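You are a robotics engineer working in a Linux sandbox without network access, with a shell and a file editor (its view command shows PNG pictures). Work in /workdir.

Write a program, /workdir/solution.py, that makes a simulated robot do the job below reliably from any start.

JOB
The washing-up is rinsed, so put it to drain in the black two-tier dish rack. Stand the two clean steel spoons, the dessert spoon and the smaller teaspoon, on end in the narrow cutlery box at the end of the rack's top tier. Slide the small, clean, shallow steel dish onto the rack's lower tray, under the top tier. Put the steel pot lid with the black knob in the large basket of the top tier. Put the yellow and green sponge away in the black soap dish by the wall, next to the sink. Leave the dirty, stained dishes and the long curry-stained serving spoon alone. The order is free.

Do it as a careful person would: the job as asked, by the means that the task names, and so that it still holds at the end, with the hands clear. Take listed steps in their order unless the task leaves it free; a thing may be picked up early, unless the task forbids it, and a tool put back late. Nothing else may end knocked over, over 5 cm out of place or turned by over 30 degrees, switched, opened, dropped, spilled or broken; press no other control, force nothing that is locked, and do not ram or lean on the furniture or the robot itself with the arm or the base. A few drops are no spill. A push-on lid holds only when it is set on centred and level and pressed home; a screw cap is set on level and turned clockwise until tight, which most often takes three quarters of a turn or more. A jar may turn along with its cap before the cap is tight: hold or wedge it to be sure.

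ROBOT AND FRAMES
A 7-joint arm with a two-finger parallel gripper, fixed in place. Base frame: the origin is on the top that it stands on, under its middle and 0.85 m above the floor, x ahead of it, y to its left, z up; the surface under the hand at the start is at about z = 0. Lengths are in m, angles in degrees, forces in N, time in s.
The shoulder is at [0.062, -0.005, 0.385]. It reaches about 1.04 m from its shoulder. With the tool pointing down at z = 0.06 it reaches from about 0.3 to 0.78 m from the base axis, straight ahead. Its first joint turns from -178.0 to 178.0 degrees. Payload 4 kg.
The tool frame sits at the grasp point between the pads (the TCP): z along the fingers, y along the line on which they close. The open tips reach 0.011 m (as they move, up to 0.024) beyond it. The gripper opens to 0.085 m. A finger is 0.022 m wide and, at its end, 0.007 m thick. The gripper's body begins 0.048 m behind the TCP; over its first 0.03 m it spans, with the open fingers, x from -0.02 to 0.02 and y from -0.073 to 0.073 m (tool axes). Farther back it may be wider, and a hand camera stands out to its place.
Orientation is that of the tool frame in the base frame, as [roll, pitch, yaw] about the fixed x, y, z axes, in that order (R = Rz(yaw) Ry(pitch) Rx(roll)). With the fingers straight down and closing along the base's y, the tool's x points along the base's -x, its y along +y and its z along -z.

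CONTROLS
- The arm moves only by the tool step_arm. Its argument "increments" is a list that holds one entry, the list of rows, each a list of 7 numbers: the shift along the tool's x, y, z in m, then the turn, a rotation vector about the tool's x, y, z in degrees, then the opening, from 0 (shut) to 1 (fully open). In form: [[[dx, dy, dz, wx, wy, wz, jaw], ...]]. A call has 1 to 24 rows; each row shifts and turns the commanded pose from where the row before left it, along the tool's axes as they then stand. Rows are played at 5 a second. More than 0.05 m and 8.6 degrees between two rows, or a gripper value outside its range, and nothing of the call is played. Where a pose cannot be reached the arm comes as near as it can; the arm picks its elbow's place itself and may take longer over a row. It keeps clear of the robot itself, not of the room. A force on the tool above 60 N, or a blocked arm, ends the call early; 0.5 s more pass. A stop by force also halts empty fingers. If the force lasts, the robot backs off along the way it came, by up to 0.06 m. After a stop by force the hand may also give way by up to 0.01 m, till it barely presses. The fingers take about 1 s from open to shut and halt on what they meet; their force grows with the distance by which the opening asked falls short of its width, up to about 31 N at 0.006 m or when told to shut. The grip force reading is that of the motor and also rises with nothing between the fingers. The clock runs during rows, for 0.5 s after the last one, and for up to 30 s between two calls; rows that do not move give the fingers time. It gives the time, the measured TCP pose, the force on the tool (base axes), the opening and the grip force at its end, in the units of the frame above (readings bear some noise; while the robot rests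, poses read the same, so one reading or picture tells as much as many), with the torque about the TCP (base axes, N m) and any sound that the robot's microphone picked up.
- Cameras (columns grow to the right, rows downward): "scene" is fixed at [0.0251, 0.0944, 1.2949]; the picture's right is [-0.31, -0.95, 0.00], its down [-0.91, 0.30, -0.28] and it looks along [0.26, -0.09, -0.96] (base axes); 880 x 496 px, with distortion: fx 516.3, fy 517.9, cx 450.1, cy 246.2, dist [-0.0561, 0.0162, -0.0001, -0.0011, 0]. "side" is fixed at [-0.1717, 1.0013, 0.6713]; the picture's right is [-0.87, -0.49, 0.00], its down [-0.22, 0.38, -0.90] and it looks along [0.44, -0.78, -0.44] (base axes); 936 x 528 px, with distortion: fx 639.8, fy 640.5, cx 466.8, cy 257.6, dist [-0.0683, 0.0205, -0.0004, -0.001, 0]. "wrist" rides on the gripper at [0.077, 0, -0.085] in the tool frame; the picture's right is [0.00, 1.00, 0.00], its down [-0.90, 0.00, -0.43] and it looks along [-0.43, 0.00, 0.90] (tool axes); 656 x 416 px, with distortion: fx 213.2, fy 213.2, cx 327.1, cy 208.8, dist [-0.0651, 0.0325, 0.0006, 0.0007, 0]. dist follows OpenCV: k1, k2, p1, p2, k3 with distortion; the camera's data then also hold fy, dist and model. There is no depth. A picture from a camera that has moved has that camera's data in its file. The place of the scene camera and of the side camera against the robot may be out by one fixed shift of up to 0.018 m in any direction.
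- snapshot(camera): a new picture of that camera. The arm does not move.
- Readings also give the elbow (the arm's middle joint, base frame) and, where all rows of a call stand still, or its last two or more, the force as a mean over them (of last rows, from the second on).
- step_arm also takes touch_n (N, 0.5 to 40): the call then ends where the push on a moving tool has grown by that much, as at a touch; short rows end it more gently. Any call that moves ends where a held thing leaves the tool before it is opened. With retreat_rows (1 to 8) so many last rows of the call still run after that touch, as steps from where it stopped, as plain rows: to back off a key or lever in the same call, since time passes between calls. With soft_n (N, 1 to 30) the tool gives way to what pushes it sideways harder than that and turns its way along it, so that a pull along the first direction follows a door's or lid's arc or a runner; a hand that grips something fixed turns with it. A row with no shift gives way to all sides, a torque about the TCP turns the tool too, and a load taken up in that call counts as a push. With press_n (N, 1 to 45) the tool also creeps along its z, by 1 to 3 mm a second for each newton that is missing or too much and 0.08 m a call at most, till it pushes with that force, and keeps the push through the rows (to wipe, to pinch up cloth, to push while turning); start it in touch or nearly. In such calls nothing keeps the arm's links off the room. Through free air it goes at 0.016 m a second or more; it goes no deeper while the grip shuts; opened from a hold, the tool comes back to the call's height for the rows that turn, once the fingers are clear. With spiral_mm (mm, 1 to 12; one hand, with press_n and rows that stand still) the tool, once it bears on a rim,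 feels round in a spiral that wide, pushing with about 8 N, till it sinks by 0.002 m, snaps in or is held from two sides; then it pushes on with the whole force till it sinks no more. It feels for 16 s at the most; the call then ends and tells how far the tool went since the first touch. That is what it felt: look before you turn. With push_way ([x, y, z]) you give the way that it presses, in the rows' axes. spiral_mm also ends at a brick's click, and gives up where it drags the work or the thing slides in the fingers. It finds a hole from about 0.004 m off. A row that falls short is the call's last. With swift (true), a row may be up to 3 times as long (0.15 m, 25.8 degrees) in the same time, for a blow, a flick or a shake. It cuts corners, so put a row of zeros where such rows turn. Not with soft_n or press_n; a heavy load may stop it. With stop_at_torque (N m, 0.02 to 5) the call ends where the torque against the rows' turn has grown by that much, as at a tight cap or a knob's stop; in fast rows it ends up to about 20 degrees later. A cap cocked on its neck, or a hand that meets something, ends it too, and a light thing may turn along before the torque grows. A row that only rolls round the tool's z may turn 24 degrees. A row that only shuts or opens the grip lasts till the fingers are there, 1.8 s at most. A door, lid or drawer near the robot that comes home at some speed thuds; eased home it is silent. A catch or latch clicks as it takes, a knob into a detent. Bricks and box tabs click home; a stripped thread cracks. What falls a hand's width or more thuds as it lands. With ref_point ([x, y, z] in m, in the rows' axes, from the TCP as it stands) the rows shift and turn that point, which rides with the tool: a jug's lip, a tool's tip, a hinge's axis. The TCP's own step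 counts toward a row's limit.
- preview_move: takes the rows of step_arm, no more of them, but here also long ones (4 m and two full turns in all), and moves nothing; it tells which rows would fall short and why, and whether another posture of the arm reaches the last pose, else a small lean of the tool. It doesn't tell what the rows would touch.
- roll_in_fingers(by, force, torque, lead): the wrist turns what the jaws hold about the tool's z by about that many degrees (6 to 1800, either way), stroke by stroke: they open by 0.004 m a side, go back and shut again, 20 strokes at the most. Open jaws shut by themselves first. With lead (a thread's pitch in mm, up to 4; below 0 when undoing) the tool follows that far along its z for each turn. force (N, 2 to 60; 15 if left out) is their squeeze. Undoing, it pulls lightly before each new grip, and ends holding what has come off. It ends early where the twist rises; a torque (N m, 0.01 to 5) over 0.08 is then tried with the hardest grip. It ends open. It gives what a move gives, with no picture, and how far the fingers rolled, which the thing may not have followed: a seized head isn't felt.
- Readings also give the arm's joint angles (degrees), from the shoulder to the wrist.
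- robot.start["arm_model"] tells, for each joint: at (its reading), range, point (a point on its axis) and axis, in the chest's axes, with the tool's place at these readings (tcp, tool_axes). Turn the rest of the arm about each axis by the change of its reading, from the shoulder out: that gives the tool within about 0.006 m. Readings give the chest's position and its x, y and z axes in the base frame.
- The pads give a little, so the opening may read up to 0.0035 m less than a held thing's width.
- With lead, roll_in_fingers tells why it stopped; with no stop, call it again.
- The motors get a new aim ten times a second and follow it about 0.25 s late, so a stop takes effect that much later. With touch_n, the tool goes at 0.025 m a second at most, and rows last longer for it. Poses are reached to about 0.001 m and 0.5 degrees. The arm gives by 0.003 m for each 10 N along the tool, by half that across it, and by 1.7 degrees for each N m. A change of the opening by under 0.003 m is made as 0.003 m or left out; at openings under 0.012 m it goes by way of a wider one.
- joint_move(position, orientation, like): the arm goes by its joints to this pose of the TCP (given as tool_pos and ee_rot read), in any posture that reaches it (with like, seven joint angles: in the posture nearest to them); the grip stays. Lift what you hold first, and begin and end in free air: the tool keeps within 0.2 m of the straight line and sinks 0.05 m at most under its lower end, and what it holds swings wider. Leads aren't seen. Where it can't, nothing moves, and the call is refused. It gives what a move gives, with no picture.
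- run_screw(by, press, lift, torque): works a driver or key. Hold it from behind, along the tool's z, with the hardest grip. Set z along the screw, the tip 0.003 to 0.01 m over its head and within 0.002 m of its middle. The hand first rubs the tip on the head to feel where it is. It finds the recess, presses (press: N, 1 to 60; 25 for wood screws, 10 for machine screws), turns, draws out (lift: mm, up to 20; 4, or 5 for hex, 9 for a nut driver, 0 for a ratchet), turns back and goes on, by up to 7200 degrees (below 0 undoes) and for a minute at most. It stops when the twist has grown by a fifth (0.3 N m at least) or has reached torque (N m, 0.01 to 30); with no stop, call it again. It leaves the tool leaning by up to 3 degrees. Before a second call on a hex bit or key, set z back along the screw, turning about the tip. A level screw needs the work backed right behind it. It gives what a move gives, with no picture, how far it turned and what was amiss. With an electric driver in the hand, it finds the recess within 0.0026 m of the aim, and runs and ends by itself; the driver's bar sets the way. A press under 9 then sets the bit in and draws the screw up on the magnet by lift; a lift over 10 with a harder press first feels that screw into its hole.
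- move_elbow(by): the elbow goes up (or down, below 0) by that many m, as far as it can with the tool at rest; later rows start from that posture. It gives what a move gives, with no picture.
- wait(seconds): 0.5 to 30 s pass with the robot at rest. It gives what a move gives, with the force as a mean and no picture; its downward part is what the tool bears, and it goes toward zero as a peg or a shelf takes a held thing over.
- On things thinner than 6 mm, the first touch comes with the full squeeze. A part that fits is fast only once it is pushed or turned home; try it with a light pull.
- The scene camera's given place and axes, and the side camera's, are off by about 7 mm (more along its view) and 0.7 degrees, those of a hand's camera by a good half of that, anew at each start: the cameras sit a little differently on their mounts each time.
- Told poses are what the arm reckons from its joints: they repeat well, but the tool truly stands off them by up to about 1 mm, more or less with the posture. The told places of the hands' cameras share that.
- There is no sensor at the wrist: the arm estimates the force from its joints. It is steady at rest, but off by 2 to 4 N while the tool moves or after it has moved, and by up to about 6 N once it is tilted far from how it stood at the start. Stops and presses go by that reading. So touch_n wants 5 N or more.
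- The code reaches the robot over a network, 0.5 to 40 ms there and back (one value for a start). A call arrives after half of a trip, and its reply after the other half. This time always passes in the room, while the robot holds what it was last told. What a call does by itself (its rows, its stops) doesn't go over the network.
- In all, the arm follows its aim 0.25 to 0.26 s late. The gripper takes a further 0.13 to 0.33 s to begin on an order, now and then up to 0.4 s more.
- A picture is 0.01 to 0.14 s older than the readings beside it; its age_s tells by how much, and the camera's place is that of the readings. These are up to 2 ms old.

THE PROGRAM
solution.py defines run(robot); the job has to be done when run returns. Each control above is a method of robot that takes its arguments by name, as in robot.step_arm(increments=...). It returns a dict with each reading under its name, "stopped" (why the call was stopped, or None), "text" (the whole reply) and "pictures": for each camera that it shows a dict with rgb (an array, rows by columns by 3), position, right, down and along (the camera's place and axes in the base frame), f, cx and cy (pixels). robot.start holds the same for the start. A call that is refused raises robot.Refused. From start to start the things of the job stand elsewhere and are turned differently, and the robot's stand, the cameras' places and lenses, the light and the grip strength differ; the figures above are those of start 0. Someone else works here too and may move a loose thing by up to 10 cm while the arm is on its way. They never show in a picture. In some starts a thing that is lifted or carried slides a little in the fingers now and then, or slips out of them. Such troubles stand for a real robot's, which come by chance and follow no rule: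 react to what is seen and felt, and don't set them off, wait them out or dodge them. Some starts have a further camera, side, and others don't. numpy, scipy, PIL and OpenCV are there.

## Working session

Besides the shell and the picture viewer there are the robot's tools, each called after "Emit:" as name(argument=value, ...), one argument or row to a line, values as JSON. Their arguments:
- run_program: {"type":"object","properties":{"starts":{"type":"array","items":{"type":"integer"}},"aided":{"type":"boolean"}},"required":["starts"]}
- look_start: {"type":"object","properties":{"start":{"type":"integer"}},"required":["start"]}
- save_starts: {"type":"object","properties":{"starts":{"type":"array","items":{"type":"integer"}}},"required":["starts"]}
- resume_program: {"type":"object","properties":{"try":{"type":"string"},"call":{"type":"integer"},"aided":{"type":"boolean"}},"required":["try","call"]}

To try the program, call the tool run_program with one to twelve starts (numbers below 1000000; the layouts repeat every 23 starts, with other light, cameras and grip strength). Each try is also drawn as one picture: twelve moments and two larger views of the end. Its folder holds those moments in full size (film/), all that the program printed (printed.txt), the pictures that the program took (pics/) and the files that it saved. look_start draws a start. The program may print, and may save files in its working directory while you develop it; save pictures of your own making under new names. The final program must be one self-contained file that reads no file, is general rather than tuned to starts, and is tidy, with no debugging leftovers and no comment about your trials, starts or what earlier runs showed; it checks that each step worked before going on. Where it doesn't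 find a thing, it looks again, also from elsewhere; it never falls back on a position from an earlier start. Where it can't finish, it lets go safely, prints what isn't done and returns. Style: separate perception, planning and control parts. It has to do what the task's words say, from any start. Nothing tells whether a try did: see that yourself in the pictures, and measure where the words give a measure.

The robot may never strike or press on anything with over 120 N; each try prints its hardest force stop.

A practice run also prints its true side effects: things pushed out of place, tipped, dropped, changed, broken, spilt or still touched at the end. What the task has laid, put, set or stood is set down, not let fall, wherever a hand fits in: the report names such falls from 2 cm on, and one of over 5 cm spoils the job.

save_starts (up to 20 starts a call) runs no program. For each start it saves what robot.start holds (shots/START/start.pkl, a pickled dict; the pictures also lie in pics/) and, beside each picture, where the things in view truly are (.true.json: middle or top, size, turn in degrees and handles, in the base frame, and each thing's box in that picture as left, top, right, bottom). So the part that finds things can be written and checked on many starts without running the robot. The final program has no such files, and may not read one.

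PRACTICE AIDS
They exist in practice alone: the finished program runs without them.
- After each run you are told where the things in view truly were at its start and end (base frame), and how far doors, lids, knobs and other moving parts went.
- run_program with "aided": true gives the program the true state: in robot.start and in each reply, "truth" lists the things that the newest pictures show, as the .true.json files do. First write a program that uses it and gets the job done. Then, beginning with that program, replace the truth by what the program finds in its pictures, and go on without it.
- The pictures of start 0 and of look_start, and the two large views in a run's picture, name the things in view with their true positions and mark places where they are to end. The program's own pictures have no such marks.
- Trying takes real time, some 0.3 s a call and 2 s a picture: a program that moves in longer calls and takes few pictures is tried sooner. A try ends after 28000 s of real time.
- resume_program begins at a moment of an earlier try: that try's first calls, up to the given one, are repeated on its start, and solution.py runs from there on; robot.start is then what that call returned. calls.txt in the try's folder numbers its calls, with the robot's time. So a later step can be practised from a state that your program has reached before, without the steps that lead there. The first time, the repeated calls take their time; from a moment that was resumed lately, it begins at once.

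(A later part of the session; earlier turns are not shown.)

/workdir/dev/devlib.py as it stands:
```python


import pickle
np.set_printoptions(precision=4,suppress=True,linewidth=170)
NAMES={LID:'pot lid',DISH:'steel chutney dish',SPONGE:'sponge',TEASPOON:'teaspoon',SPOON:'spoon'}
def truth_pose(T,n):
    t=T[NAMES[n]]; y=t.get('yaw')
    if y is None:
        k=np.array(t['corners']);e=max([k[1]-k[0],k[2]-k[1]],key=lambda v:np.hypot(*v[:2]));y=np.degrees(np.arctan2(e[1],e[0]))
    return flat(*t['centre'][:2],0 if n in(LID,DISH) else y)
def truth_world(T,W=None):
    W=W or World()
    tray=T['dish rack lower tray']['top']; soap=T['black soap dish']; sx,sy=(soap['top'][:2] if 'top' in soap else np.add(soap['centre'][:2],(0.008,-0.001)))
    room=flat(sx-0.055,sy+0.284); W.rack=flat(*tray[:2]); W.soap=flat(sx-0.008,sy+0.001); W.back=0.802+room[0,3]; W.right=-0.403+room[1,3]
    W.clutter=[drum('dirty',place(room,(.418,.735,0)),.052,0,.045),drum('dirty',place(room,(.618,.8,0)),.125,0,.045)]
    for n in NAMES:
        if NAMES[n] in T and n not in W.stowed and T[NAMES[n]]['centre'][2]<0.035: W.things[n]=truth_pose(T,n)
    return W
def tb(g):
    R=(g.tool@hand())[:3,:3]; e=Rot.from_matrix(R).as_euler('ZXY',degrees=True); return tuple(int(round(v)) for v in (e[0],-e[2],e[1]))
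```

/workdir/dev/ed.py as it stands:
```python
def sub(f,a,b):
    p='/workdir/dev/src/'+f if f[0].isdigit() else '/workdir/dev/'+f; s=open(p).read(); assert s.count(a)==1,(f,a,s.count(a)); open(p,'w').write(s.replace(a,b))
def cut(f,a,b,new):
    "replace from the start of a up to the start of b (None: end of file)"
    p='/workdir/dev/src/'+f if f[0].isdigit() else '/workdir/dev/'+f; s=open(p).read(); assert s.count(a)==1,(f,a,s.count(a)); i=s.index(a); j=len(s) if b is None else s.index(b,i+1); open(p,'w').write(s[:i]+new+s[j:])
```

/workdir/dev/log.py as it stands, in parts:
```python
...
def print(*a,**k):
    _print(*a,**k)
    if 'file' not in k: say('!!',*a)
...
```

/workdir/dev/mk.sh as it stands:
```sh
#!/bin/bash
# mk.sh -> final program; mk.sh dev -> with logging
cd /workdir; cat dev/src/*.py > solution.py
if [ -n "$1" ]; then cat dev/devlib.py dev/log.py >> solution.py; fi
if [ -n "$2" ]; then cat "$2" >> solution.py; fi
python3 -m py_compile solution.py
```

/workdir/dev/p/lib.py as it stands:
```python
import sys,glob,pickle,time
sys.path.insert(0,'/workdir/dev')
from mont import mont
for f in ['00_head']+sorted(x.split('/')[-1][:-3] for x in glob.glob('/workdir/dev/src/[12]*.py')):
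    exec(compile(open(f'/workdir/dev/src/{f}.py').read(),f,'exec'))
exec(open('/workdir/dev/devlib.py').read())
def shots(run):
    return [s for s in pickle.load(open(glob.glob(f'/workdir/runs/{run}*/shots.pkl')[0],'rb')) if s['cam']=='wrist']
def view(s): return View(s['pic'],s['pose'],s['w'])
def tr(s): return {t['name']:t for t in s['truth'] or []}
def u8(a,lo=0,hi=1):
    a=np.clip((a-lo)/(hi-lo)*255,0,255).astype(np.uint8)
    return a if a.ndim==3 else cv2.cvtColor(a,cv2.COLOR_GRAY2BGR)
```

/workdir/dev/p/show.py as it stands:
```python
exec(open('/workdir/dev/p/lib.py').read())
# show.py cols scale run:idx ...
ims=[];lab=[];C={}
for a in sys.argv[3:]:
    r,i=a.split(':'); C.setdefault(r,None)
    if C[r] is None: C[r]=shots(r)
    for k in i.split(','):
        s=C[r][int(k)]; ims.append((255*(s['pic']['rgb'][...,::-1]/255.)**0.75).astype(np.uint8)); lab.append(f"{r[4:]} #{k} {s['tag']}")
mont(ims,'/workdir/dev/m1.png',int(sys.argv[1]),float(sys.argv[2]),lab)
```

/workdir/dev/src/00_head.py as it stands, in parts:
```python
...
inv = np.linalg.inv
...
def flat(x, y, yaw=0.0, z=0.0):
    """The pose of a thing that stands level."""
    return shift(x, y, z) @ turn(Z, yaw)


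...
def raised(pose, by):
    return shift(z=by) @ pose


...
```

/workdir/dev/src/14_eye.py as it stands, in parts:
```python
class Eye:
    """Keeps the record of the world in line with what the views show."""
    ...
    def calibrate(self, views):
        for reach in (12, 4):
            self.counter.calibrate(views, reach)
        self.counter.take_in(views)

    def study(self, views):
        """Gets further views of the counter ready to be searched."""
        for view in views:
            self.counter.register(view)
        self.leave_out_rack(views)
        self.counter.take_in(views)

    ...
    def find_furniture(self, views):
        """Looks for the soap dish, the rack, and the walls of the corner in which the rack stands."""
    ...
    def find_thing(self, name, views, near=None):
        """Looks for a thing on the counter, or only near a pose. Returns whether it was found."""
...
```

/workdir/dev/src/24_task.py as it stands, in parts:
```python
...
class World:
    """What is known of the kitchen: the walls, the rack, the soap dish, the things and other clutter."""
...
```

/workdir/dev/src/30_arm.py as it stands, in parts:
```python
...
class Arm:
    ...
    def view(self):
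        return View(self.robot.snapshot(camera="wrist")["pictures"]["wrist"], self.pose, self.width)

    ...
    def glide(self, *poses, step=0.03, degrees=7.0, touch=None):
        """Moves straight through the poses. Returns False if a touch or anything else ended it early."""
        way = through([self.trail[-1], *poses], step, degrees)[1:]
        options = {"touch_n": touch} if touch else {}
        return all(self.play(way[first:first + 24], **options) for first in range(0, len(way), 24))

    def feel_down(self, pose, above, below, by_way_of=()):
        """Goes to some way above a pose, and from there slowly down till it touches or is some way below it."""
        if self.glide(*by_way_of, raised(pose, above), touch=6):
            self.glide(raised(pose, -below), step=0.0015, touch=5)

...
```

```bash
cd /workdir; cut -c1-200 runs/036_start65/log.txt | grep -v "NOT FOUND\|not got to\|clutter"
```

```text
[740]    posture off [-8.  0. -8. -0.  0. -0. -0.] [-39.   1.   7. 122. -16.  62.  98.]
[773] furniture 0.803 -0.403 (array([ 0.584, -0.138]), 0.1) None {'soap dish': [], 'dish rack': [1.38]} [-0.0052 -0.0021  0.0024 -0.0128  0.0015  0.0001]
[800]    posture off [ 9. -0. 10.  0. -0.  0.  0.] [-79.   2.   0. 117.  -7.  72. 151.]
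[804] furniture 0.804 -0.403 (array([ 0.584, -0.138]), 0.1) (array([ 0.052, -0.279]), -10.7) {'soap dish': [0.66], 'dish rack': [1.38]} [-0.0052 -0.0021  0.0024 -0.0128  0.0015  0.0001]
[860]   GUESSES teaspoon [[0.45, 0.13], [0.56, 0.12], [0.51, 0.12], [0.41, 0.12]] [0.85, 0.67] true [0.45, 0.13, 0.008] yaw 170.0 tilt 176
[883]   find teaspoon 3 #31 [0.45 0.13] 171 up -0.0,-1.0 lik [0.87, 0.8] err [0.1 0.5] 0.6 tilt 176
[896]   find teaspoon 3 #34 [0.456 0.129] 171 up -0.0,-1.0 lik [0.83, 0.78] err [ 6.3 -1.1] 0.7 tilt 176
[896] PLAN teaspoon DRAG ('fingertips', 0) head 90 -> 90 berth [0.431 0.226] 11 p [  44.   48.    9.  108.   22.   43. -145.] cpu 30
[904]   lies_at teaspoon #34 True 0.49 true [0.45, 0.13, 0.008] yaw 170.0 tilt 176
[911]    stop: stopped in row 18: the force on the tool changed by as much as was ask  [0.4113, 0.128, 0.0264] [-3.1, 2.5, -1.0] w 0.0
[916]   dragged teaspoon want [0.4309 0.2256] true [0.447, 0.15, 0.008] yaw 129.0 tilt 176
[947]   find teaspoon 3 #39 [0.447 0.15 ] 129 up 0.0,-1.0 lik [0.94, 0.94] err [-0.3 -0. ] 0.2 tilt 176
[970]   find teaspoon 3 #42 [0.448 0.149] 129 up 0.0,-1.0 lik [0.92, 0.9] err [ 1.2 -1. ] -0.2 tilt 176
[970] PLAN teaspoon DRAG ('fingertips', 1) head 120 -> 120 berth [0.424 0.246] 11 p [  46.   47.    0.  112.   45.   38. -146.] cpu 53
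[996]   lies_at teaspoon #42 False 0.33 true [0.447, 0.15, 0.008] yaw 129.0 tilt 176
[996]   backed out [0.4212 0.1818 0.1031] true [0.447, 0.15, 0.008] yaw 129.0 tilt 176
[996] !! Trouble with the teaspoon: it is not seen where it should be.
[1013]   find teaspoon 3 #46 [0.448 0.149] 129 up 0.0,-1.0 lik [0.91, 0.85] err [ 1.2 -1. ] -0.4 tilt 176
[1013] PLAN teaspoon DRAG ('fingertips', 0) head 120 -> 120 berth [0.424 0.246] 11 p [  45.   47.    0.  112.   46.   38. -146.] cpu 75
[1044]    stop: stopped in row 11: the force on the tool changed by as much as was ask  [0.4244, 0.1771, 0.0373] [-2.9, 1.7, -0.7] w 0.0
[1050]   dragged teaspoon want [0.4238 0.246 ] true [0.424, 0.248, 0.008] yaw 130.0 tilt 176
[1074]   find teaspoon 3 #50 [0.425 0.247] 130 up 0.0,-1.0 lik [1.06] err [ 0.7 -1.2] -0.3 tilt 176
[1074] PLAN teaspoon STAGE (-0.1, 180, 0) head -50 -> -90 berth [0.4  0.44] 19 p [ 32.  45.  -0. 108.   0.  27.  98.] cpu 81
[1087]   lies_at teaspoon #50 True 0.47 true [0.424, 0.248, 0.008] yaw 130.0 tilt 176
[1092]    stop: stopped in row 7: the force on the tool changed by as much as was aske  [0.4342, 0.2359, 0.0241] [-1.3, 0.5, -0.9] w 0.0216
[1092]   lies_at teaspoon #51 True 0.63 true [0.424, 0.248, 0.008] yaw 130.0 tilt 176
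[1096]   lifted teaspoon w 0.0072 true [0.423, 0.247, 0.078] yaw 130.0 tilt 176 inhand [16  0 16] nominal [14  0 10]
[1098]   above teaspoon w 0.0072 true [0.399, 0.442, 0.069] yaw 90.0 tilt 177 inhand [16 -1 16]
[1103]    stop: stopped in row 10: the force on the tool changed by as much as was ask  [0.4004, 0.4251, 0.0246] [-0.2, 0.0, 0.5] w 0.0072
[1104]   release at [0.4005 0.425  0.0252] F [0.4, 0.2, -1.0] w 0.0072
[1108]   down teaspoon true [0.4, 0.438, 0.008] yaw 90.0 tilt 176
[1127]   find teaspoon 3 #55 [0.399 0.439] 90 up 0.0,-1.0 lik [1.13, 0.87] err [-0.7  1. ] 0.0 tilt 176
[1127] PLAN teaspoon final (-0.32, 180, -30) head -90 -> -90 berth [-0.096  0.221] 9 p [ 47.  49.  18. 115. -94.  38. 142.] cpu 85
[1141]   lies_at teaspoon #55 True 0.56 true [0.4, 0.438, 0.008] yaw 90.0 tilt 176
[1146]    stop: stopped in row 8: the force on the tool changed by as much as was aske  [0.3994, 0.3844, 0.0263] [1.3, -1.8, 1.4] w 0.0223
[1146]   lies_at teaspoon #56 True 0.69 true [0.4, 0.438, 0.008] yaw 90.0 tilt 176
[1150]   lifted teaspoon w 0.0089 true [0.399, 0.438, 0.079] yaw 90.0 tilt 176 inhand [37  0 43] nominal [42  0 38]
[1154]   above teaspoon w 0.0089 true [0.488, 0.154, 0.375] yaw -73.0 tilt 77 inhand [34 -1 42]
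[1160]    stop: stopped in row 5: the force on the tool changed by as much as was aske  [0.4873, 0.091, 0.3794] [-4.4, 2.6, -3.2] w 0.0089
[1172]   backed out [0.4008 0.3834 0.0947] true [0.403, 0.428, 0.008] yaw 89.0 tilt 176
[1172] !! Trouble with the teaspoon: something is in its way.
[1196]   find teaspoon 3 #60 [0.402 0.43 ] 90 up 0.0,-1.0 lik [1.07] err [-0.9  2. ] 0.8 tilt 176
[1196] PLAN teaspoon final (-0.32, 180, -20) head -90 -> -90 berth [-0.096  0.221] 12 p [ 38.  47.  -0. 109. -54.  19. 102.] cpu 91
[1209]   lies_at teaspoon #60 True 0.67 true [0.403, 0.428, 0.008] yaw 89.0 tilt 176
[1214]    stop: stopped in row 8: the force on the tool changed by as much as was aske  [0.4025, 0.3778, 0.0264] [0.5, -0.9, 0.2] w 0.0216
[1214]   lies_at teaspoon #61 True 0.73 true [0.403, 0.428, 0.008] yaw 89.0 tilt 176
[1218]   lifted teaspoon w 0.0089 true [0.401, 0.429, 0.078] yaw 89.0 tilt 176 inhand [41  0 34] nominal [44  0 29]
[1222]   above teaspoon w 0.0089 true [0.49, 0.153, 0.377] yaw -73.0 tilt 73 inhand [34  0 36]
[1232]   release at [0.4876 0.1032 0.2944] F [-5.5, 5.1, -2.3] w 0.0089
[1236]   down teaspoon true [0.488, 0.081, 0.246] yaw -92.0 tilt 75
[1238]   in_place teaspoon #62 True 0.61 want [0.488 0.083 0.245] true [0.488, 0.081, 0.246] yaw -92.0 tilt 75
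[1245] end cpu 92 pics 63
```

```bash
cd /workdir/dev; export OMP_NUM_THREADS=1 OPENBLAS_NUM_THREADS=1; python3 - <<'E'
from ed import *
sub('30_arm.py','''        if self.glide(*by_way_of, raised(pose, above), touch=6):''','''        if all(self.glide(stop, touch=6) for stop in (*by_way_of, raised(pose, above))):''')
E
cat > p/sr2.py <<'E'
exec(open('/workdir/dev/p/lib.py').read())
ALL={}; _sg=sightings
def sightings(n,*a,**k):
    r=_sg(n,*a,**k); ALL[n]=sorted([round(float(x[1]),2) for x in r])[::-1]; return r
lo=Eye.leave_out_rack
for run,n,groups in eval(sys.argv[1]):
  SS=shots(run)
  for use in (0,1):
    Eye.leave_out_rack=lo if use else (lambda s,v:None)
    W=World(); E=Eye(W); V=[view(s) for s in SS[:12]]; E.calibrate(V); E.find_furniture(V); o=[]
    for a in groups:
        V=[view(s) for s in SS[a-3:a]]; E.study(V); T={}
        for s in SS[a-3:a]: T.update(tr(s))
        t=T[NAMES[n]]; true=flat(*t['centre'][:2],t['yaw']); W.things={}; r=E.find_thing(n,V,near=true)
        o.append((ALL[n][:2],np.round((inv(true)@W.things[n])[:2,3]*1000).tolist() if r else None))
    print(run,use,*o,flush=True)
E
cd ..; grep "find dessert spoon 3" runs/034_start67/log.txt runs/032_start59/log.txt| cut -c1-150 | grep "0\.1[0-9]*\]"; (python3 dev/p/sr2.py "[('034_start65',TEASPOON,(65,79,82,130,138))]" > /tmp/s1.txt & python3 dev/p/sr2.py "[('036_start65',TEASPOON,(31,34,39,42))]" > /tmp/s2.txt; wait); cat /tmp/s1.txt /tmp/s2.txt
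```

```text
runs/034_start67/log.txt:[255]   find dessert spoon 3 #31 [0.442 0.277] 79 up 0.0,1.0 lik [0.96] err [0.8 0.1] -0.5 tilt 0
runs/034_start67/log.txt:[365]   find dessert spoon 3 #43 [0.651 0.134] 173 up 0.0,1.0 lik [1.15, 1.06] err [ 0.3 -2.2] -0.1 tilt 17
runs/034_start67/log.txt:[376]   find dessert spoon 3 #46 [0.651 0.134] 173 up 0.0,1.0 lik [1.19] err [ 0.5 -2.2] -0.1 tilt 17
runs/034_start67/log.txt:[461]   find dessert spoon 3 #57 [0.69  0.155] 160 up 0.0,1.0 lik [1.15, 1.14] err [0.7 0.4] 0.5 tilt 0
runs/034_start67/log.txt:[473]   find dessert spoon 3 #60 [0.69  0.155] 159 up 0.0,1.0 lik [1.09, 1.09] err [0.7 0.2] 0.4 tilt 0
runs/032_start59/log.txt:[452]   find dessert spoon 3 #51 [0.541 0.169] -180 up 0.0,1.0 lik [1.07, 1.07] err [-1.1  0.5] -0.8 tilt 4
034_start65 0 ([0.84], [-4.0, -1.0]) ([1.07], [1.0, -1.0]) ([1.0], [1.0, -0.0]) ([0.97], [0.0, -1.0]) ([1.07, 1.05], [0.0, -1.0])
034_start65 1 ([0.84], [-4.0, -1.0]) ([1.07], [1.0, -1.0]) ([1.0], [1.0, -0.0]) ([0.97, 0.8], [0.0, -1.0]) ([1.07, 1.05], [0.0, -1.0])
036_start65 0 ([0.8], [-6.0, 0.0]) ([0.86], [-0.0, -0.0]) ([0.88, 0.86], [-0.0, 0.0]) ([0.82], [-2.0, -0.0])
036_start65 1 ([0.77, 0.77], [-10.0, -1.0]) ([0.86, 0.77], [-0.0, -0.0]) ([0.94, 0.94], [-0.0, 0.0]) ([0.92, 0.89], [-2.0, -0.0])
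```

```bash
cd /workdir; dev/mk.sh dev
```

```text
(no output)
```

Emit:
run_program(
  starts=[74,75,76,77,78,79,80,81,86,90],
  aided=true,
)

```text
start 74: the program ran to its end; ended at 475 s after 203 calls; force stops 0; side effects: none; picture: runs/037_start74/film.png
truly, at the start (base frame, m): spoon middle [0.423, 0.254, 0.009], turned 88.0 degrees; dish rack cutlery box top [0.593, 0.039, 0.179], turned 180.0 degrees; teaspoon middle [0.506, 0.472, 0.007], turned 26.0 degrees; steel chutney dish middle [0.298, 0.511, 0.015], turned 156.0 degrees; dish rack lower tray top [0.593, -0.138, 0.033], turned 180.0 degrees; pot lid middle [0.583, 0.251, 0.028], turned -89.0 degrees; dish rack top basket top [0.593, -0.186, 0.179], turned 180.0 degrees; sponge middle [0.451, 0.595, 0.016]; black soap dish top [0.055, -0.284, 0.004], turned 180.0 degrees; dish rack middle [0.593, -0.138, 0.138], turned 180.0 degrees
truly, at the end (base frame, m): spoon middle [0.555, 0.085, 0.271], turned -90.0 degrees; dish rack cutlery box top [0.593, 0.038, 0.179], turned 180.0 degrees; teaspoon middle [0.494, 0.083, 0.246], turned -87.0 degrees; steel chutney dish middle [0.526, -0.141, 0.048], turned 75.0 degrees; dish rack lower tray top [0.593, -0.138, 0.033], turned 180.0 degrees; pot lid middle [0.592, -0.191, 0.25], turned -90.0 degrees; dish rack top basket top [0.593, -0.186, 0.179], turned 180.0 degrees; sponge middle [0.083, -0.285, 0.032]; black soap dish top [0.055, -0.284, 0.004], turned 180.0 degrees
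truly, parts that move: sink wall socket switch turns from -7 (shut) to 7 (open) degrees: -7 at the start, -7 to -7 on the way, -7 at the end; left tap handle turns from 0 (shut) to 90 (open) degrees: 0 at the start, 0 to 0 on the way, 0 at the end
Trouble with the dessert spoon: it is not in the hand.
Everything is put away.

start 75: the program ran to its end; ended at 1229 s after 518 calls; force stops 0; side effects: none; picture: runs/037_start75/film.png
truly, at the start (base frame, m): spoon middle [0.299, 0.195, 0.009], turned 15.0 degrees; dish rack cutlery box top [0.582, -0.011, 0.179], turned 180.0 degrees; teaspoon middle [0.453, 0.427, 0.007], turned 155.0 degrees; steel chutney dish middle [0.297, 0.323, 0.015], turned 0.0 degrees; dish rack lower tray top [0.582, -0.188, 0.033], turned 180.0 degrees; pot lid middle [0.602, 0.216, 0.028], turned 81.0 degrees; dish rack top basket top [0.582, -0.236, 0.179], turned 180.0 degrees; sponge middle [0.695, 0.541, 0.016]; black soap dish top [0.055, -0.334, 0.004], turned 180.0 degrees; canister middle [0.65, 0.38, 0.773], turned -97.0 degrees
truly, at the end (base frame, m): spoon middle [0.544, 0.035, 0.271], turned -89.0 degrees; dish rack cutlery box top [0.582, -0.011, 0.179], turned 180.0 degrees; teaspoon middle [0.654, 0.137, 0.008], turned 83.0 degrees; steel chutney dish middle [0.517, -0.158, 0.048], turned 125.0 degrees; dish rack lower tray top [0.582, -0.188, 0.033], turned 180.0 degrees; pot lid middle [0.582, -0.237, 0.25], turned 84.0 degrees; dish rack top basket top [0.582, -0.236, 0.179], turned 180.0 degrees; sponge middle [0.083, -0.331, 0.032]; black soap dish top [0.055, -0.334, 0.004], turned 180.0 degrees
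truly, parts that move: sink wall socket switch turns from -7 (shut) to 7 (open) degrees: -7 at the start, -7 to -7 on the way, -7 at the end; left tap handle turns from 0 (shut) to 90 (open) degrees: 0 at the start, 0 to 0 on the way, 0 at the end
Trouble with the pot lid: it is not in the hand.
Trouble with the dessert spoon: it is not seen where it should be.
Trouble with the dessert spoon: it is not in the hand.
Trouble with the teaspoon: it is not in the hand.
Not done: the teaspoon, because it was not found.

start 76: the program ran to its end; ended at 505 s after 215 calls; force stops 0; side effects: none; picture: runs/037_start76/film.png
truly, at the start (base frame, m): spoon middle [0.435, 0.276, 0.009], turned 89.0 degrees; dish rack cutlery box top [0.58, 0.039, 0.179], turned 180.0 degrees; teaspoon middle [0.461, 0.497, 0.007], turned 174.0 degrees; steel chutney dish middle [0.202, 0.344, 0.015], turned -31.0 degrees; dish rack lower tray top [0.58, -0.138, 0.033], turned 180.0 degrees; pot lid middle [0.635, 0.315, 0.028], turned 58.0 degrees; dish rack top basket top [0.58, -0.186, 0.179], turned 180.0 degrees; sponge middle [0.514, 0.597, 0.016]; black soap dish top [0.055, -0.284, 0.004], turned 180.0 degrees
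truly, at the end (base frame, m): spoon middle [0.544, 0.085, 0.271], turned -88.0 degrees; dish rack cutlery box top [0.58, 0.039, 0.179], turned 180.0 degrees; teaspoon middle [0.48, 0.083, 0.246], turned -86.0 degrees; steel chutney dish middle [0.511, -0.139, 0.048], turned -163.0 degrees; dish rack lower tray top [0.58, -0.138, 0.033], turned 180.0 degrees; pot lid middle [0.58, -0.187, 0.25], turned 58.0 degrees; dish rack top basket top [0.58, -0.186, 0.179], turned 180.0 degrees; sponge middle [0.083, -0.285, 0.032]; black soap dish top [0.055, -0.284, 0.004], turned 180.0 degrees
truly, parts that move: sink wall socket switch turns from -7 (shut) to 7 (open) degrees: -7 at the start, -7 to -7 on the way, -7 at the end; left tap handle turns from 0 (shut) to 90 (open) degrees: 0 at the start, 0 to 0 on the way, 0 at the end
Everything is put away.

start 77: the program ran to its end; ended at 994 s after 418 calls; force stops 0; side effects: none; picture: runs/037_start77/film.png
truly, at the start (base frame, m): spoon middle [0.396, 0.264, 0.009], turned 101.0 degrees; dish rack cutlery box top [0.599, -0.011, 0.179], turned 180.0 degrees; teaspoon middle [0.479, 0.539, 0.007], turned 96.0 degrees; steel chutney dish middle [0.266, 0.463, 0.015], turned -171.0 degrees; dish rack lower tray top [0.599, -0.188, 0.033], turned 180.0 degrees; pot lid middle [0.636, 0.344, 0.028], turned 171.0 degrees; dish rack top basket top [0.599, -0.236, 0.179], turned 180.0 degrees; sponge middle [0.401, 0.505, 0.016]; black soap dish top [0.055, -0.334, 0.004], turned 180.0 degrees
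truly, at the end (base frame, m): spoon middle [0.561, 0.035, 0.271], turned -88.0 degrees; dish rack cutlery box top [0.599, -0.012, 0.179], turned 180.0 degrees; teaspoon middle [0.5, 0.033, 0.247], turned -91.0 degrees; steel chutney dish middle [0.53, -0.16, 0.048], turned 117.0 degrees; dish rack lower tray top [0.599, -0.188, 0.033], turned 180.0 degrees; pot lid middle [0.598, -0.236, 0.25], turned 163.0 degrees; dish rack top basket top [0.599, -0.236, 0.179], turned 180.0 degrees; sponge middle [0.083, -0.333, 0.032]; black soap dish top [0.055, -0.334, 0.004], turned 180.0 degrees
truly, parts that move: sink wall socket switch turns from -7 (shut) to 7 (open) degrees: -7 at the start, -7 to -7 on the way, -7 at the end; left tap handle turns from 0 (shut) to 90 (open) degrees: 0 at the start, 0 to 0 on the way, 0 at the end
Trouble with the pot lid: it is not in the hand.
Trouble with the pot lid: it is not in the hand.
Trouble with the dessert spoon: it is not in the hand.
Trouble with the dessert spoon: it is not in the hand.
Trouble with the teaspoon: it is not in the hand.
Trouble with the teaspoon: it is not in the hand.
Trouble with the teaspoon: it is not in the hand.
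Trouble with the teaspoon: it is badly gripped.
Everything is put away.

start 78: the program ran to its end; ended at 650 s after 280 calls; force stops 0; side effects: none; picture: runs/037_start78/film.png
truly, at the start (base frame, m): spoon middle [0.349, 0.276, 0.009], turned 158.0 degrees; dish rack cutlery box top [0.577, -0.011, 0.179], turned 180.0 degrees; teaspoon middle [0.449, 0.54, 0.007], turned 78.0 degrees; steel chutney dish middle [0.243, 0.464, 0.015], turned -75.0 degrees; dish rack lower tray top [0.577, -0.188, 0.033], turned 180.0 degrees; pot lid middle [0.659, 0.297, 0.028], turned -169.0 degrees; dish rack top basket top [0.577, -0.236, 0.179], turned 180.0 degrees; sponge middle [0.618, 0.573, 0.016]; black soap dish top [0.055, -0.334, 0.004], turned 180.0 degrees
truly, at the end (base frame, m): spoon middle [0.542, 0.035, 0.271], turned -90.0 degrees; dish rack cutlery box top [0.577, -0.011, 0.179], turned -180.0 degrees; teaspoon middle [0.479, 0.033, 0.246], turned -85.0 degrees; steel chutney dish middle [0.51, -0.158, 0.048], turned -165.0 degrees; dish rack lower tray top [0.577, -0.188, 0.033], turned -180.0 degrees; pot lid middle [0.577, -0.237, 0.25], turned -173.0 degrees; dish rack top basket top [0.577, -0.236, 0.179], turned -180.0 degrees; sponge middle [0.082, -0.332, 0.032]; black soap dish top [0.055, -0.334, 0.004], turned 180.0 degrees
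truly, parts that move: sink wall socket switch turns from -7 (shut) to 7 (open) degrees: -7 at the start, -7 to -7 on the way, -7 at the end; left tap handle turns from 0 (shut) to 90 (open) degrees: 0 at the start, 0 to 0 on the way, 0 at the end
Trouble with the dessert spoon: it is not in the hand.
Trouble with the teaspoon: it is not in the hand.
Trouble with the teaspoon: it is not in the hand.
Everything is put away.

start 79: the program ran to its end; ended at 786 s after 312 calls; force stops 0; side effects: none; picture: runs/037_start79/film.png
truly, at the start (base frame, m): spoon middle [0.297, 0.426, 0.009], turned -27.0 degrees; dish rack cutlery box top [0.596, 0.039, 0.179], turned 180.0 degrees; teaspoon middle [0.476, 0.545, 0.007], turned -104.0 degrees; steel chutney dish middle [0.288, 0.218, 0.015], turned -98.0 degrees; dish rack lower tray top [0.596, -0.138, 0.033], turned 180.0 degrees; pot lid middle [0.559, 0.311, 0.028], turned 163.0 degrees; dish rack top basket top [0.596, -0.186, 0.179], turned 180.0 degrees; sponge middle [0.649, 0.537, 0.016]; black soap dish top [0.055, -0.284, 0.004], turned 180.0 degrees; sink wall socket switch middle [0.276, -0.39, 0.31], turned to -7.0 degrees (shut -7.0, open 7.0); dish rack middle [0.596, -0.138, 0.138], turned 180.0 degrees; hand grater middle [0.11, -0.392, 0.47], turned 180.0 degrees
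truly, at the end (base frame, m): spoon middle [0.559, 0.085, 0.27], turned -91.0 degrees; dish rack cutlery box top [0.596, 0.039, 0.179], turned 180.0 degrees; teaspoon middle [0.498, 0.08, 0.245], turned -90.0 degrees; steel chutney dish middle [0.528, -0.14, 0.048], turned -169.0 degrees; dish rack lower tray top [0.596, -0.138, 0.033], turned 180.0 degrees; pot lid middle [0.597, -0.187, 0.25], turned 163.0 degrees; dish rack top basket top [0.596, -0.186, 0.179], turned 180.0 degrees; sponge middle [0.082, -0.284, 0.032]; black soap dish top [0.055, -0.284, 0.004], turned 180.0 degrees
truly, parts that move: sink wall socket switch turns from -7 (shut) to 7 (open) degrees: -7 at the start, -7 to -7 on the way, -7 at the end; left tap handle turns from 0 (shut) to 90 (open) degrees: 0 at the start, 0 to 0 on the way, 0 at the end
Trouble with the dessert spoon: it is not seen where it should be.
Trouble with the dessert spoon: it is not in the hand.
Trouble with the teaspoon: it is not in the hand.
Trouble with the teaspoon: it is not in the hand.
Everything is put away.

start 80: the program ran to its end; ended at 643 s after 233 calls; force stops 0; side effects: none; picture: runs/037_start80/film.png
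truly, at the start (base frame, m): spoon middle [0.285, 0.246, 0.009], turned -78.0 degrees; dish rack cutlery box top [0.531, -0.011, 0.179], turned 180.0 degrees; teaspoon middle [0.405, 0.5, 0.007], turned -37.0 degrees; steel chutney dish middle [0.214, 0.454, 0.015], turned -31.0 degrees; dish rack lower tray top [0.531, -0.188, 0.033], turned 180.0 degrees; pot lid middle [0.511, 0.287, 0.028], turned 178.0 degrees; dish rack top basket top [0.531, -0.236, 0.179], turned 180.0 degrees; sponge middle [0.576, 0.51, 0.016]; black soap dish top [0.005, -0.334, 0.004], turned 180.0 degrees; canister middle [0.6, 0.38, 0.773], turned -97.0 degrees
truly, at the end (base frame, m): spoon middle [0.495, 0.035, 0.271], turned -90.0 degrees; dish rack cutlery box top [0.531, -0.011, 0.179], turned 180.0 degrees; teaspoon middle [0.43, 0.031, 0.245], turned -85.0 degrees; steel chutney dish middle [0.462, -0.158, 0.048], turned -143.0 degrees; dish rack lower tray top [0.531, -0.188, 0.033], turned 180.0 degrees; pot lid middle [0.531, -0.236, 0.25], turned 178.0 degrees; dish rack top basket top [0.531, -0.236, 0.179], turned 180.0 degrees; sponge middle [0.034, -0.333, 0.032]; black soap dish top [0.005, -0.334, 0.004], turned 180.0 degrees
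truly, parts that move: sink wall socket switch turns from -7 (shut) to 7 (open) degrees: -7 at the start, -7 to -7 on the way, -7 at the end; left tap handle turns from 0 (shut) to 90 (open) degrees: 0 at the start, 0 to 0 on the way, 0 at the end
Trouble with the teaspoon: it is not seen where it should be.
Everything is put away.

start 81: the program ran to its end; ended at 593 s after 241 calls; force stops 0; side effects: none; picture: runs/037_start81/film.png
truly, at the start (base frame, m): spoon middle [0.225, 0.236, 0.009], turned -100.0 degrees; dish rack cutlery box top [0.579, -0.011, 0.179], turned 180.0 degrees; teaspoon middle [0.448, 0.47, 0.007], turned -131.0 degrees; steel chutney dish middle [0.285, 0.485, 0.015], turned -32.0 degrees; dish rack lower tray top [0.579, -0.188, 0.033], turned 180.0 degrees; pot lid middle [0.599, 0.242, 0.028], turned -149.0 degrees; dish rack top basket top [0.579, -0.236, 0.179], turned 180.0 degrees; sponge middle [0.67, 0.57, 0.016]; black soap dish top [0.055, -0.334, 0.004], turned 180.0 degrees; dish rack middle [0.579, -0.188, 0.138], turned 180.0 degrees
truly, at the end (base frame, m): spoon middle [0.544, 0.035, 0.271], turned -90.0 degrees; dish rack cutlery box top [0.579, -0.011, 0.179], turned 180.0 degrees; teaspoon middle [0.482, 0.033, 0.246], turned -86.0 degrees; steel chutney dish middle [0.513, -0.158, 0.048], turned -106.0 degrees; dish rack lower tray top [0.579, -0.188, 0.033], turned 180.0 degrees; pot lid middle [0.578, -0.236, 0.25], turned -150.0 degrees; dish rack top basket top [0.579, -0.236, 0.179], turned 180.0 degrees; sponge middle [0.085, -0.332, 0.032]; black soap dish top [0.055, -0.334, 0.004], turned 180.0 degrees
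truly, parts that move: sink wall socket switch turns from -7 (shut) to 7 (open) degrees: -7 at the start, -7 to -7 on the way, -7 at the end; left tap handle turns from 0 (shut) to 90 (open) degrees: 0 at the start, 0 to 0 on the way, 0 at the end
Everything is put away.

start 86: the program ran to its end; ended at 545 s after 211 calls; force stops 0; side effects: none; picture: runs/037_start86/film.png
truly, at the start (base frame, m): spoon middle [0.366, 0.323, 0.009], turned -159.0 degrees; dish rack cutlery box top [0.648, 0.038, 0.179], turned 180.0 degrees; teaspoon middle [0.48, 0.515, 0.007], turned -176.0 degrees; steel chutney dish middle [0.185, 0.572, 0.015], turned 162.0 degrees; dish rack lower tray top [0.648, -0.138, 0.033], turned 180.0 degrees; pot lid middle [0.688, 0.276, 0.028], turned -6.0 degrees; dish rack top basket top [0.648, -0.186, 0.179], turned 180.0 degrees; sponge middle [0.566, 0.605, 0.016]; black soap dish top [0.055, -0.284, 0.004], turned 180.0 degrees
truly, at the end (base frame, m): spoon middle [0.598, 0.085, 0.271], turned -89.0 degrees; dish rack cutlery box top [0.648, 0.038, 0.179], turned 180.0 degrees; teaspoon middle [0.553, 0.083, 0.246], turned -94.0 degrees; steel chutney dish middle [0.578, -0.109, 0.048], turned 90.0 degrees; dish rack lower tray top [0.648, -0.138, 0.033], turned 180.0 degrees; pot lid middle [0.646, -0.187, 0.25], turned -6.0 degrees; dish rack top basket top [0.648, -0.186, 0.179], turned 180.0 degrees; sponge middle [0.082, -0.284, 0.032]; black soap dish top [0.055, -0.284, 0.004], turned 180.0 degrees
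truly, parts that move: sink wall socket switch turns from -7 (shut) to 7 (open) degrees: -7 at the start, -7 to -7 on the way, -7 at the end; left tap handle turns from 0 (shut) to 90 (open) degrees: 0 at the start, 0 to 0 on the way, 0 at the end
Everything is put away.

start 90: the program ran to its end; ended at 735 s after 284 calls; force stops 0; side effects: none; picture: runs/037_start90/film.png
truly, at the start (base frame, m): spoon middle [0.441, 0.277, 0.009], turned 79.0 degrees; dish rack cutlery box top [0.61, 0.039, 0.179], turned 180.0 degrees; teaspoon middle [0.435, 0.537, 0.007], turned 6.0 degrees; steel chutney dish middle [0.287, 0.281, 0.015], turned 58.0 degrees; dish rack lower tray top [0.61, -0.138, 0.033], turned 180.0 degrees; pot lid middle [0.646, 0.333, 0.028], turned 99.0 degrees; dish rack top basket top [0.61, -0.186, 0.179], turned 180.0 degrees; sponge middle [0.632, 0.543, 0.016]; black soap dish top [0.055, -0.284, 0.004], turned 180.0 degrees; dish rack middle [0.61, -0.138, 0.138], turned 180.0 degrees; sink wall socket switch middle [0.276, -0.39, 0.31], turned to -7.0 degrees (shut -7.0, open 7.0); hand grater middle [0.11, -0.392, 0.47], turned 180.0 degrees; drying mat middle [0.556, -0.133, 0.002], turned 180.0 degrees
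truly, at the end (base frame, m): spoon middle [0.573, 0.086, 0.272], turned -90.0 degrees; dish rack cutlery box top [0.61, 0.039, 0.179], turned -180.0 degrees; teaspoon middle [0.512, 0.082, 0.246], turned -89.0 degrees; steel chutney dish middle [0.543, -0.138, 0.048], turned -6.0 degrees; dish rack lower tray top [0.61, -0.138, 0.033], turned -180.0 degrees; pot lid middle [0.607, -0.186, 0.25], turned 99.0 degrees; dish rack top basket top [0.61, -0.186, 0.179], turned -180.0 degrees; sponge middle [0.083, -0.283, 0.032]; black soap dish top [0.055, -0.284, 0.004], turned 180.0 degrees
truly, parts that move: sink wall socket switch turns from -7 (shut) to 7 (open) degrees: -7 at the start, -7 to -7 on the way, -7 at the end; left tap handle turns from 0 (shut) to 90 (open) degrees: 0 at the start, 0 to 0 on the way, 0 at the end
Trouble with the teaspoon: it is not in the hand.
Trouble with the teaspoon: it is not in the hand.
Trouble with the teaspoon: it is not in the hand.
Everything is put away.
```

```bash
cd /workdir; python3 dev/rep.py 037 | grep -v "backed out"
```

```text
== 037_start74 [475] end cpu 80 pics 53
   [288] stop: row 5: LEFT  [0.4231, 0.2332, 0.0946] [1.4, -2.3, 0.9] w 0.0
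   placed: pot lid T0.99 t0; steel dish T0.78 t0; sponge T0.99 tNone; dessert spoon T1.03 t108; teaspoon T0.97 t108; stages 2
== 037_start75 [1229] end cpu 199 pics 188
   [105] stop: row 7: LEFT  [0.4709, 0.2607, 0.1819] [0.8, -0.6, 1.0] w 0.0
   [382] lies_at dessert spoon #43 False 0.11 true [0.369, 0.125, 0.009] yaw 17.0 tilt 17
   [384] !! dessert spoon: it is not seen where it should be.
   [406] find dessert spoon 3 #47 [0.369 0.125] 14 up 0.0,1.0 lik [1.05, 1.05] err [0.4 0.1] -3.0 tilt 17
   [430] find dessert spoon 3 #50 [0.368 0.129] 17 up 0.0,1.0 lik [1.06, 1.03] err [-0.7 4.4] -0.2 tilt 17
   [525] stop: row 4: LEFT  [0.3986, 0.3201, 0.1318] [0.1, 0.8, 1.1] w 0.0
   [669] stop: row 13: LEFT  [0.5303, 0.2151, 0.2731] [1.2, 0.4, -1.6] w 0.0
   [767] find teaspoon 3 #95 [0.65 0.1 ] -92 up 0.0,1.0 lik [0.81] err [ -3.8 -37.4] -175.1 tilt 176
   [1032] find teaspoon 3 #149 [0.65 0.098] -92 up 0.0,1.0 lik [0.79] err [ -3.6 -38.6] -175.0 tilt 176
   [1229] !! Not done: the teaspoon, because it was not found.
   placed: pot lid T0.98 t0; steel dish T0.75 t0; sponge T0.98 tNone; dessert spoon T1.09 t106; stages 3
== 037_start76 [505] end cpu 75 pics 53
   [314] find teaspoon 3 #37 NOT FOUND lik [0.76, 0.76] true [0.461, 0.497, 0.007] yaw 174.0 tilt 0
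   placed: pot lid T0.89 t0; steel dish T0.67 t0; sponge T0.98 tNone; dessert spoon T1.05 t107; teaspoon T0.58 t109; stages 2
== 037_start77 [994] end cpu 169 pics 119
   [109] stop: row 5: LEFT  [0.6349, 0.3449, 0.1175] [-0.1, -1.7, 0.0] w 0.014
   [134] stop: row 5: LEFT  [0.6364, 0.3479, 0.1122] [1.8, -1.4, -0.8] w 0.0
   [198] find sponge 3 #31 [0.397 0.505] 86 up 0.0,1.0 lik [1.18, 1.17] err [-3.7 0.4]
   [348] stop: row 7: LEFT  [0.5205, 0.1676, 0.173] [2.2, -0.2, -0.5] w 0.0
   [458] stop: row 4: LEFT  [0.4471, 0.3118, 0.1427] [-0.3, -0.8, -0.3] w 0.0
   [604] stop: row 6: LEFT  [0.4945, 0.3411, 0.1498] [0.9, -0.3, -1.7] w 0.0
   [677] stop: row 17: LEFT  [0.4922, 0.1416, 0.4071] [1.5, -1.8, -2.2] w 0.0
   [736] stop: row 5: LEFT  [0.4374, 0.2586, 0.0855] [0.8, 1.2, 0.2] w 0.0
   [825] stop: row 1: LEFT  [0.3977, 0.4249, 0.0842] [0.4, -2.7, -1.8] w 0.0
   [827] !! teaspoon: it is badly gripped.
   placed: pot lid T1.01 t0; steel dish T0.73 t0; sponge T0.9 tNone; dessert spoon T0.99 t108; teaspoon T0.68 t107; stages 3
== 037_start78 [650] end cpu 86 pics 72
   [297] stop: row 5: LEFT  [0.3903, 0.2592, 0.0849] [-1.1, 1.5, -0.7] w 0.0
   [437] stop: row 17: LEFT  [0.4675, 0.1586, 0.3683] [-1.9, 2.8, 0.2] w 0.0
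   [544] stop: row 5: LEFT  [0.3986, 0.3856, 0.0844] [2.2, 1.1, -1.5] w 0.0
   placed: pot lid T0.99 t0; steel dish T0.72 t0; sponge T0.97 tNone; dessert spoon T1.03 t107; teaspoon T0.65 t107; stages 1
== 037_start79 [786] end cpu 148 pics 84
   [358] pressed [(0, [0.476, 0.545]), (0, [0.4, 0.368])] -> [(0, [0.476, 0.545]), (17, [0.357, 0.448])]
   [363] lies_at dessert spoon #39 False 0.17 true [0.357, 0.448, 0.009] yaw 83.0 tilt 17
   [367] !! dessert spoon: it is not seen where it should be.
   [394] find dessert spoon 3 #43 [0.357 0.448] 80 up 0.0,1.0 lik [0.93] err [-0.1 -0. ] -3.2 tilt 17
   [450] stop: row 5: LEFT  [0.3468, 0.4018, 0.0834] [1.4, -0.4, -1.6] w 0.0
   [586] stop: row 9: LEFT  [0.4529, 0.4784, 0.0764] [1.9, 0.3, -0.8] w 0.0
   [705] stop: row 6: LEFT  [0.4516, 0.3063, 0.1376] [0.9, 0.6, -0.4] w 0.0
   [722] find teaspoon 3 #78 [0.407 0.346] 87 up -0.0,-1.0 lik [0.96] err [-0.1 -4.1] -1.5 tilt 176
   placed: pot lid T0.98 t0; steel dish T0.76 t0; sponge T1.01 tNone; dessert spoon T0.73 t109; teaspoon T0.6 t74; stages 3
== 037_start80 [643] end cpu 149 pics 60
   [366] find teaspoon 3 #37 NOT FOUND lik [0.76] true [0.405, 0.5, 0.007] yaw -37.0 tilt 0
   [472] lies_at teaspoon #44 False 0.14 true [0.398, 0.432, 0.007] yaw -38.0 tilt 0
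   [472] !! teaspoon: it is not seen where it should be.
   placed: pot lid T1.02 t0; steel dish T0.8 t0; sponge T0.89 tNone; dessert spoon T1.02 t107; teaspoon T0.6 t111; stages 3
== 037_start81 [593] end cpu 108 pics 61
   placed: pot lid T0.99 t0; steel dish T0.76 t0; sponge T0.93 tNone; dessert spoon T1.05 t107; teaspoon T0.69 t108; stages 3
== 037_start86 [546] end cpu 88 pics 53
   placed: pot lid T1.0 t0; steel dish T0.68 t0; sponge T0.99 tNone; dessert spoon T1.06 t107; teaspoon T0.73 t109; stages 2
== 037_start90 [735] end cpu 157 pics 73
   [435] stop: row 5: LEFT  [0.4042, 0.4912, 0.0719] [1.1, 0.5, 0.3] w 0.0
   [496] stop: row 6: LEFT  [0.3921, 0.4585, 0.0691] [1.3, -0.7, -0.2] w 0.0
   [617] stop: row 7: LEFT  [0.4803, 0.2776, 0.1638] [1.4, 0.0, -0.1] w 0.0
   [630] find teaspoon 3 #65 [0.473 0.283] 112 up 0.0,1.0 lik [0.82] err [ 5.3 -4.2] 3.7 tilt 176
   placed: pot lid T0.99 t0; steel dish T0.72 t0; sponge T0.97 tNone; dessert spoon T0.93 t105; teaspoon T0.62 t76; stages 5
```

```bash
cd /workdir; export OMP_NUM_THREADS=1 OPENBLAS_NUM_THREADS=1; awk -F'[][]' '$2>=669 && $2<=900' runs/037_start75/log.txt | cut -c1-190; python3 dev/p/show.py 3 0.75 037_start75:71,72,73,92,93,94
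```

```text
[669]    stop: stopped in row 13: the held thing left the tool; the commanded pose is  [0.5303, 0.2151, 0.2731] [1.2, 0.4, -1.6] w 0.0
[671]   backed out [0.5305 0.2153 0.2734] true [0.654, 0.137, 0.008] yaw 83.0 tilt 176
[671] !! Trouble with the teaspoon: it is not in the hand.
[683]   find teaspoon 3 #77 NOT FOUND lik [] true [0.654, 0.137, 0.008] yaw 83.0 tilt 176
[733]   GUESSES teaspoon [[0.65, 0.13], [0.51, 0.07], [0.42, 0.07]] [0.81, 0.7] true [0.654, 0.137, 0.008] yaw 83.0 tilt 176
[757]   find teaspoon 3 #92 NOT FOUND lik [] true [0.654, 0.137, 0.008] yaw 83.0 tilt 176
[767]   find teaspoon 3 #95 [0.65 0.1 ] -92 up 0.0,1.0 lik [0.81] err [ -3.8 -37.4] -175.1 tilt 176
[776]   find teaspoon 3 #98 NOT FOUND lik [] true [0.654, 0.137, 0.008] yaw 83.0 tilt 176
[829]   GUESSES teaspoon [[0.65, 0.13], [0.51, 0.07]] [0.85, 0.7] true [0.654, 0.137, 0.008] yaw 83.0 tilt 176
[852]   find teaspoon 3 #113 NOT FOUND lik [] true [0.654, 0.137, 0.008] yaw 83.0 tilt 176
[863]   find teaspoon 3 #116 NOT FOUND lik [] true [0.654, 0.137, 0.008] yaw 83.0 tilt 176
```

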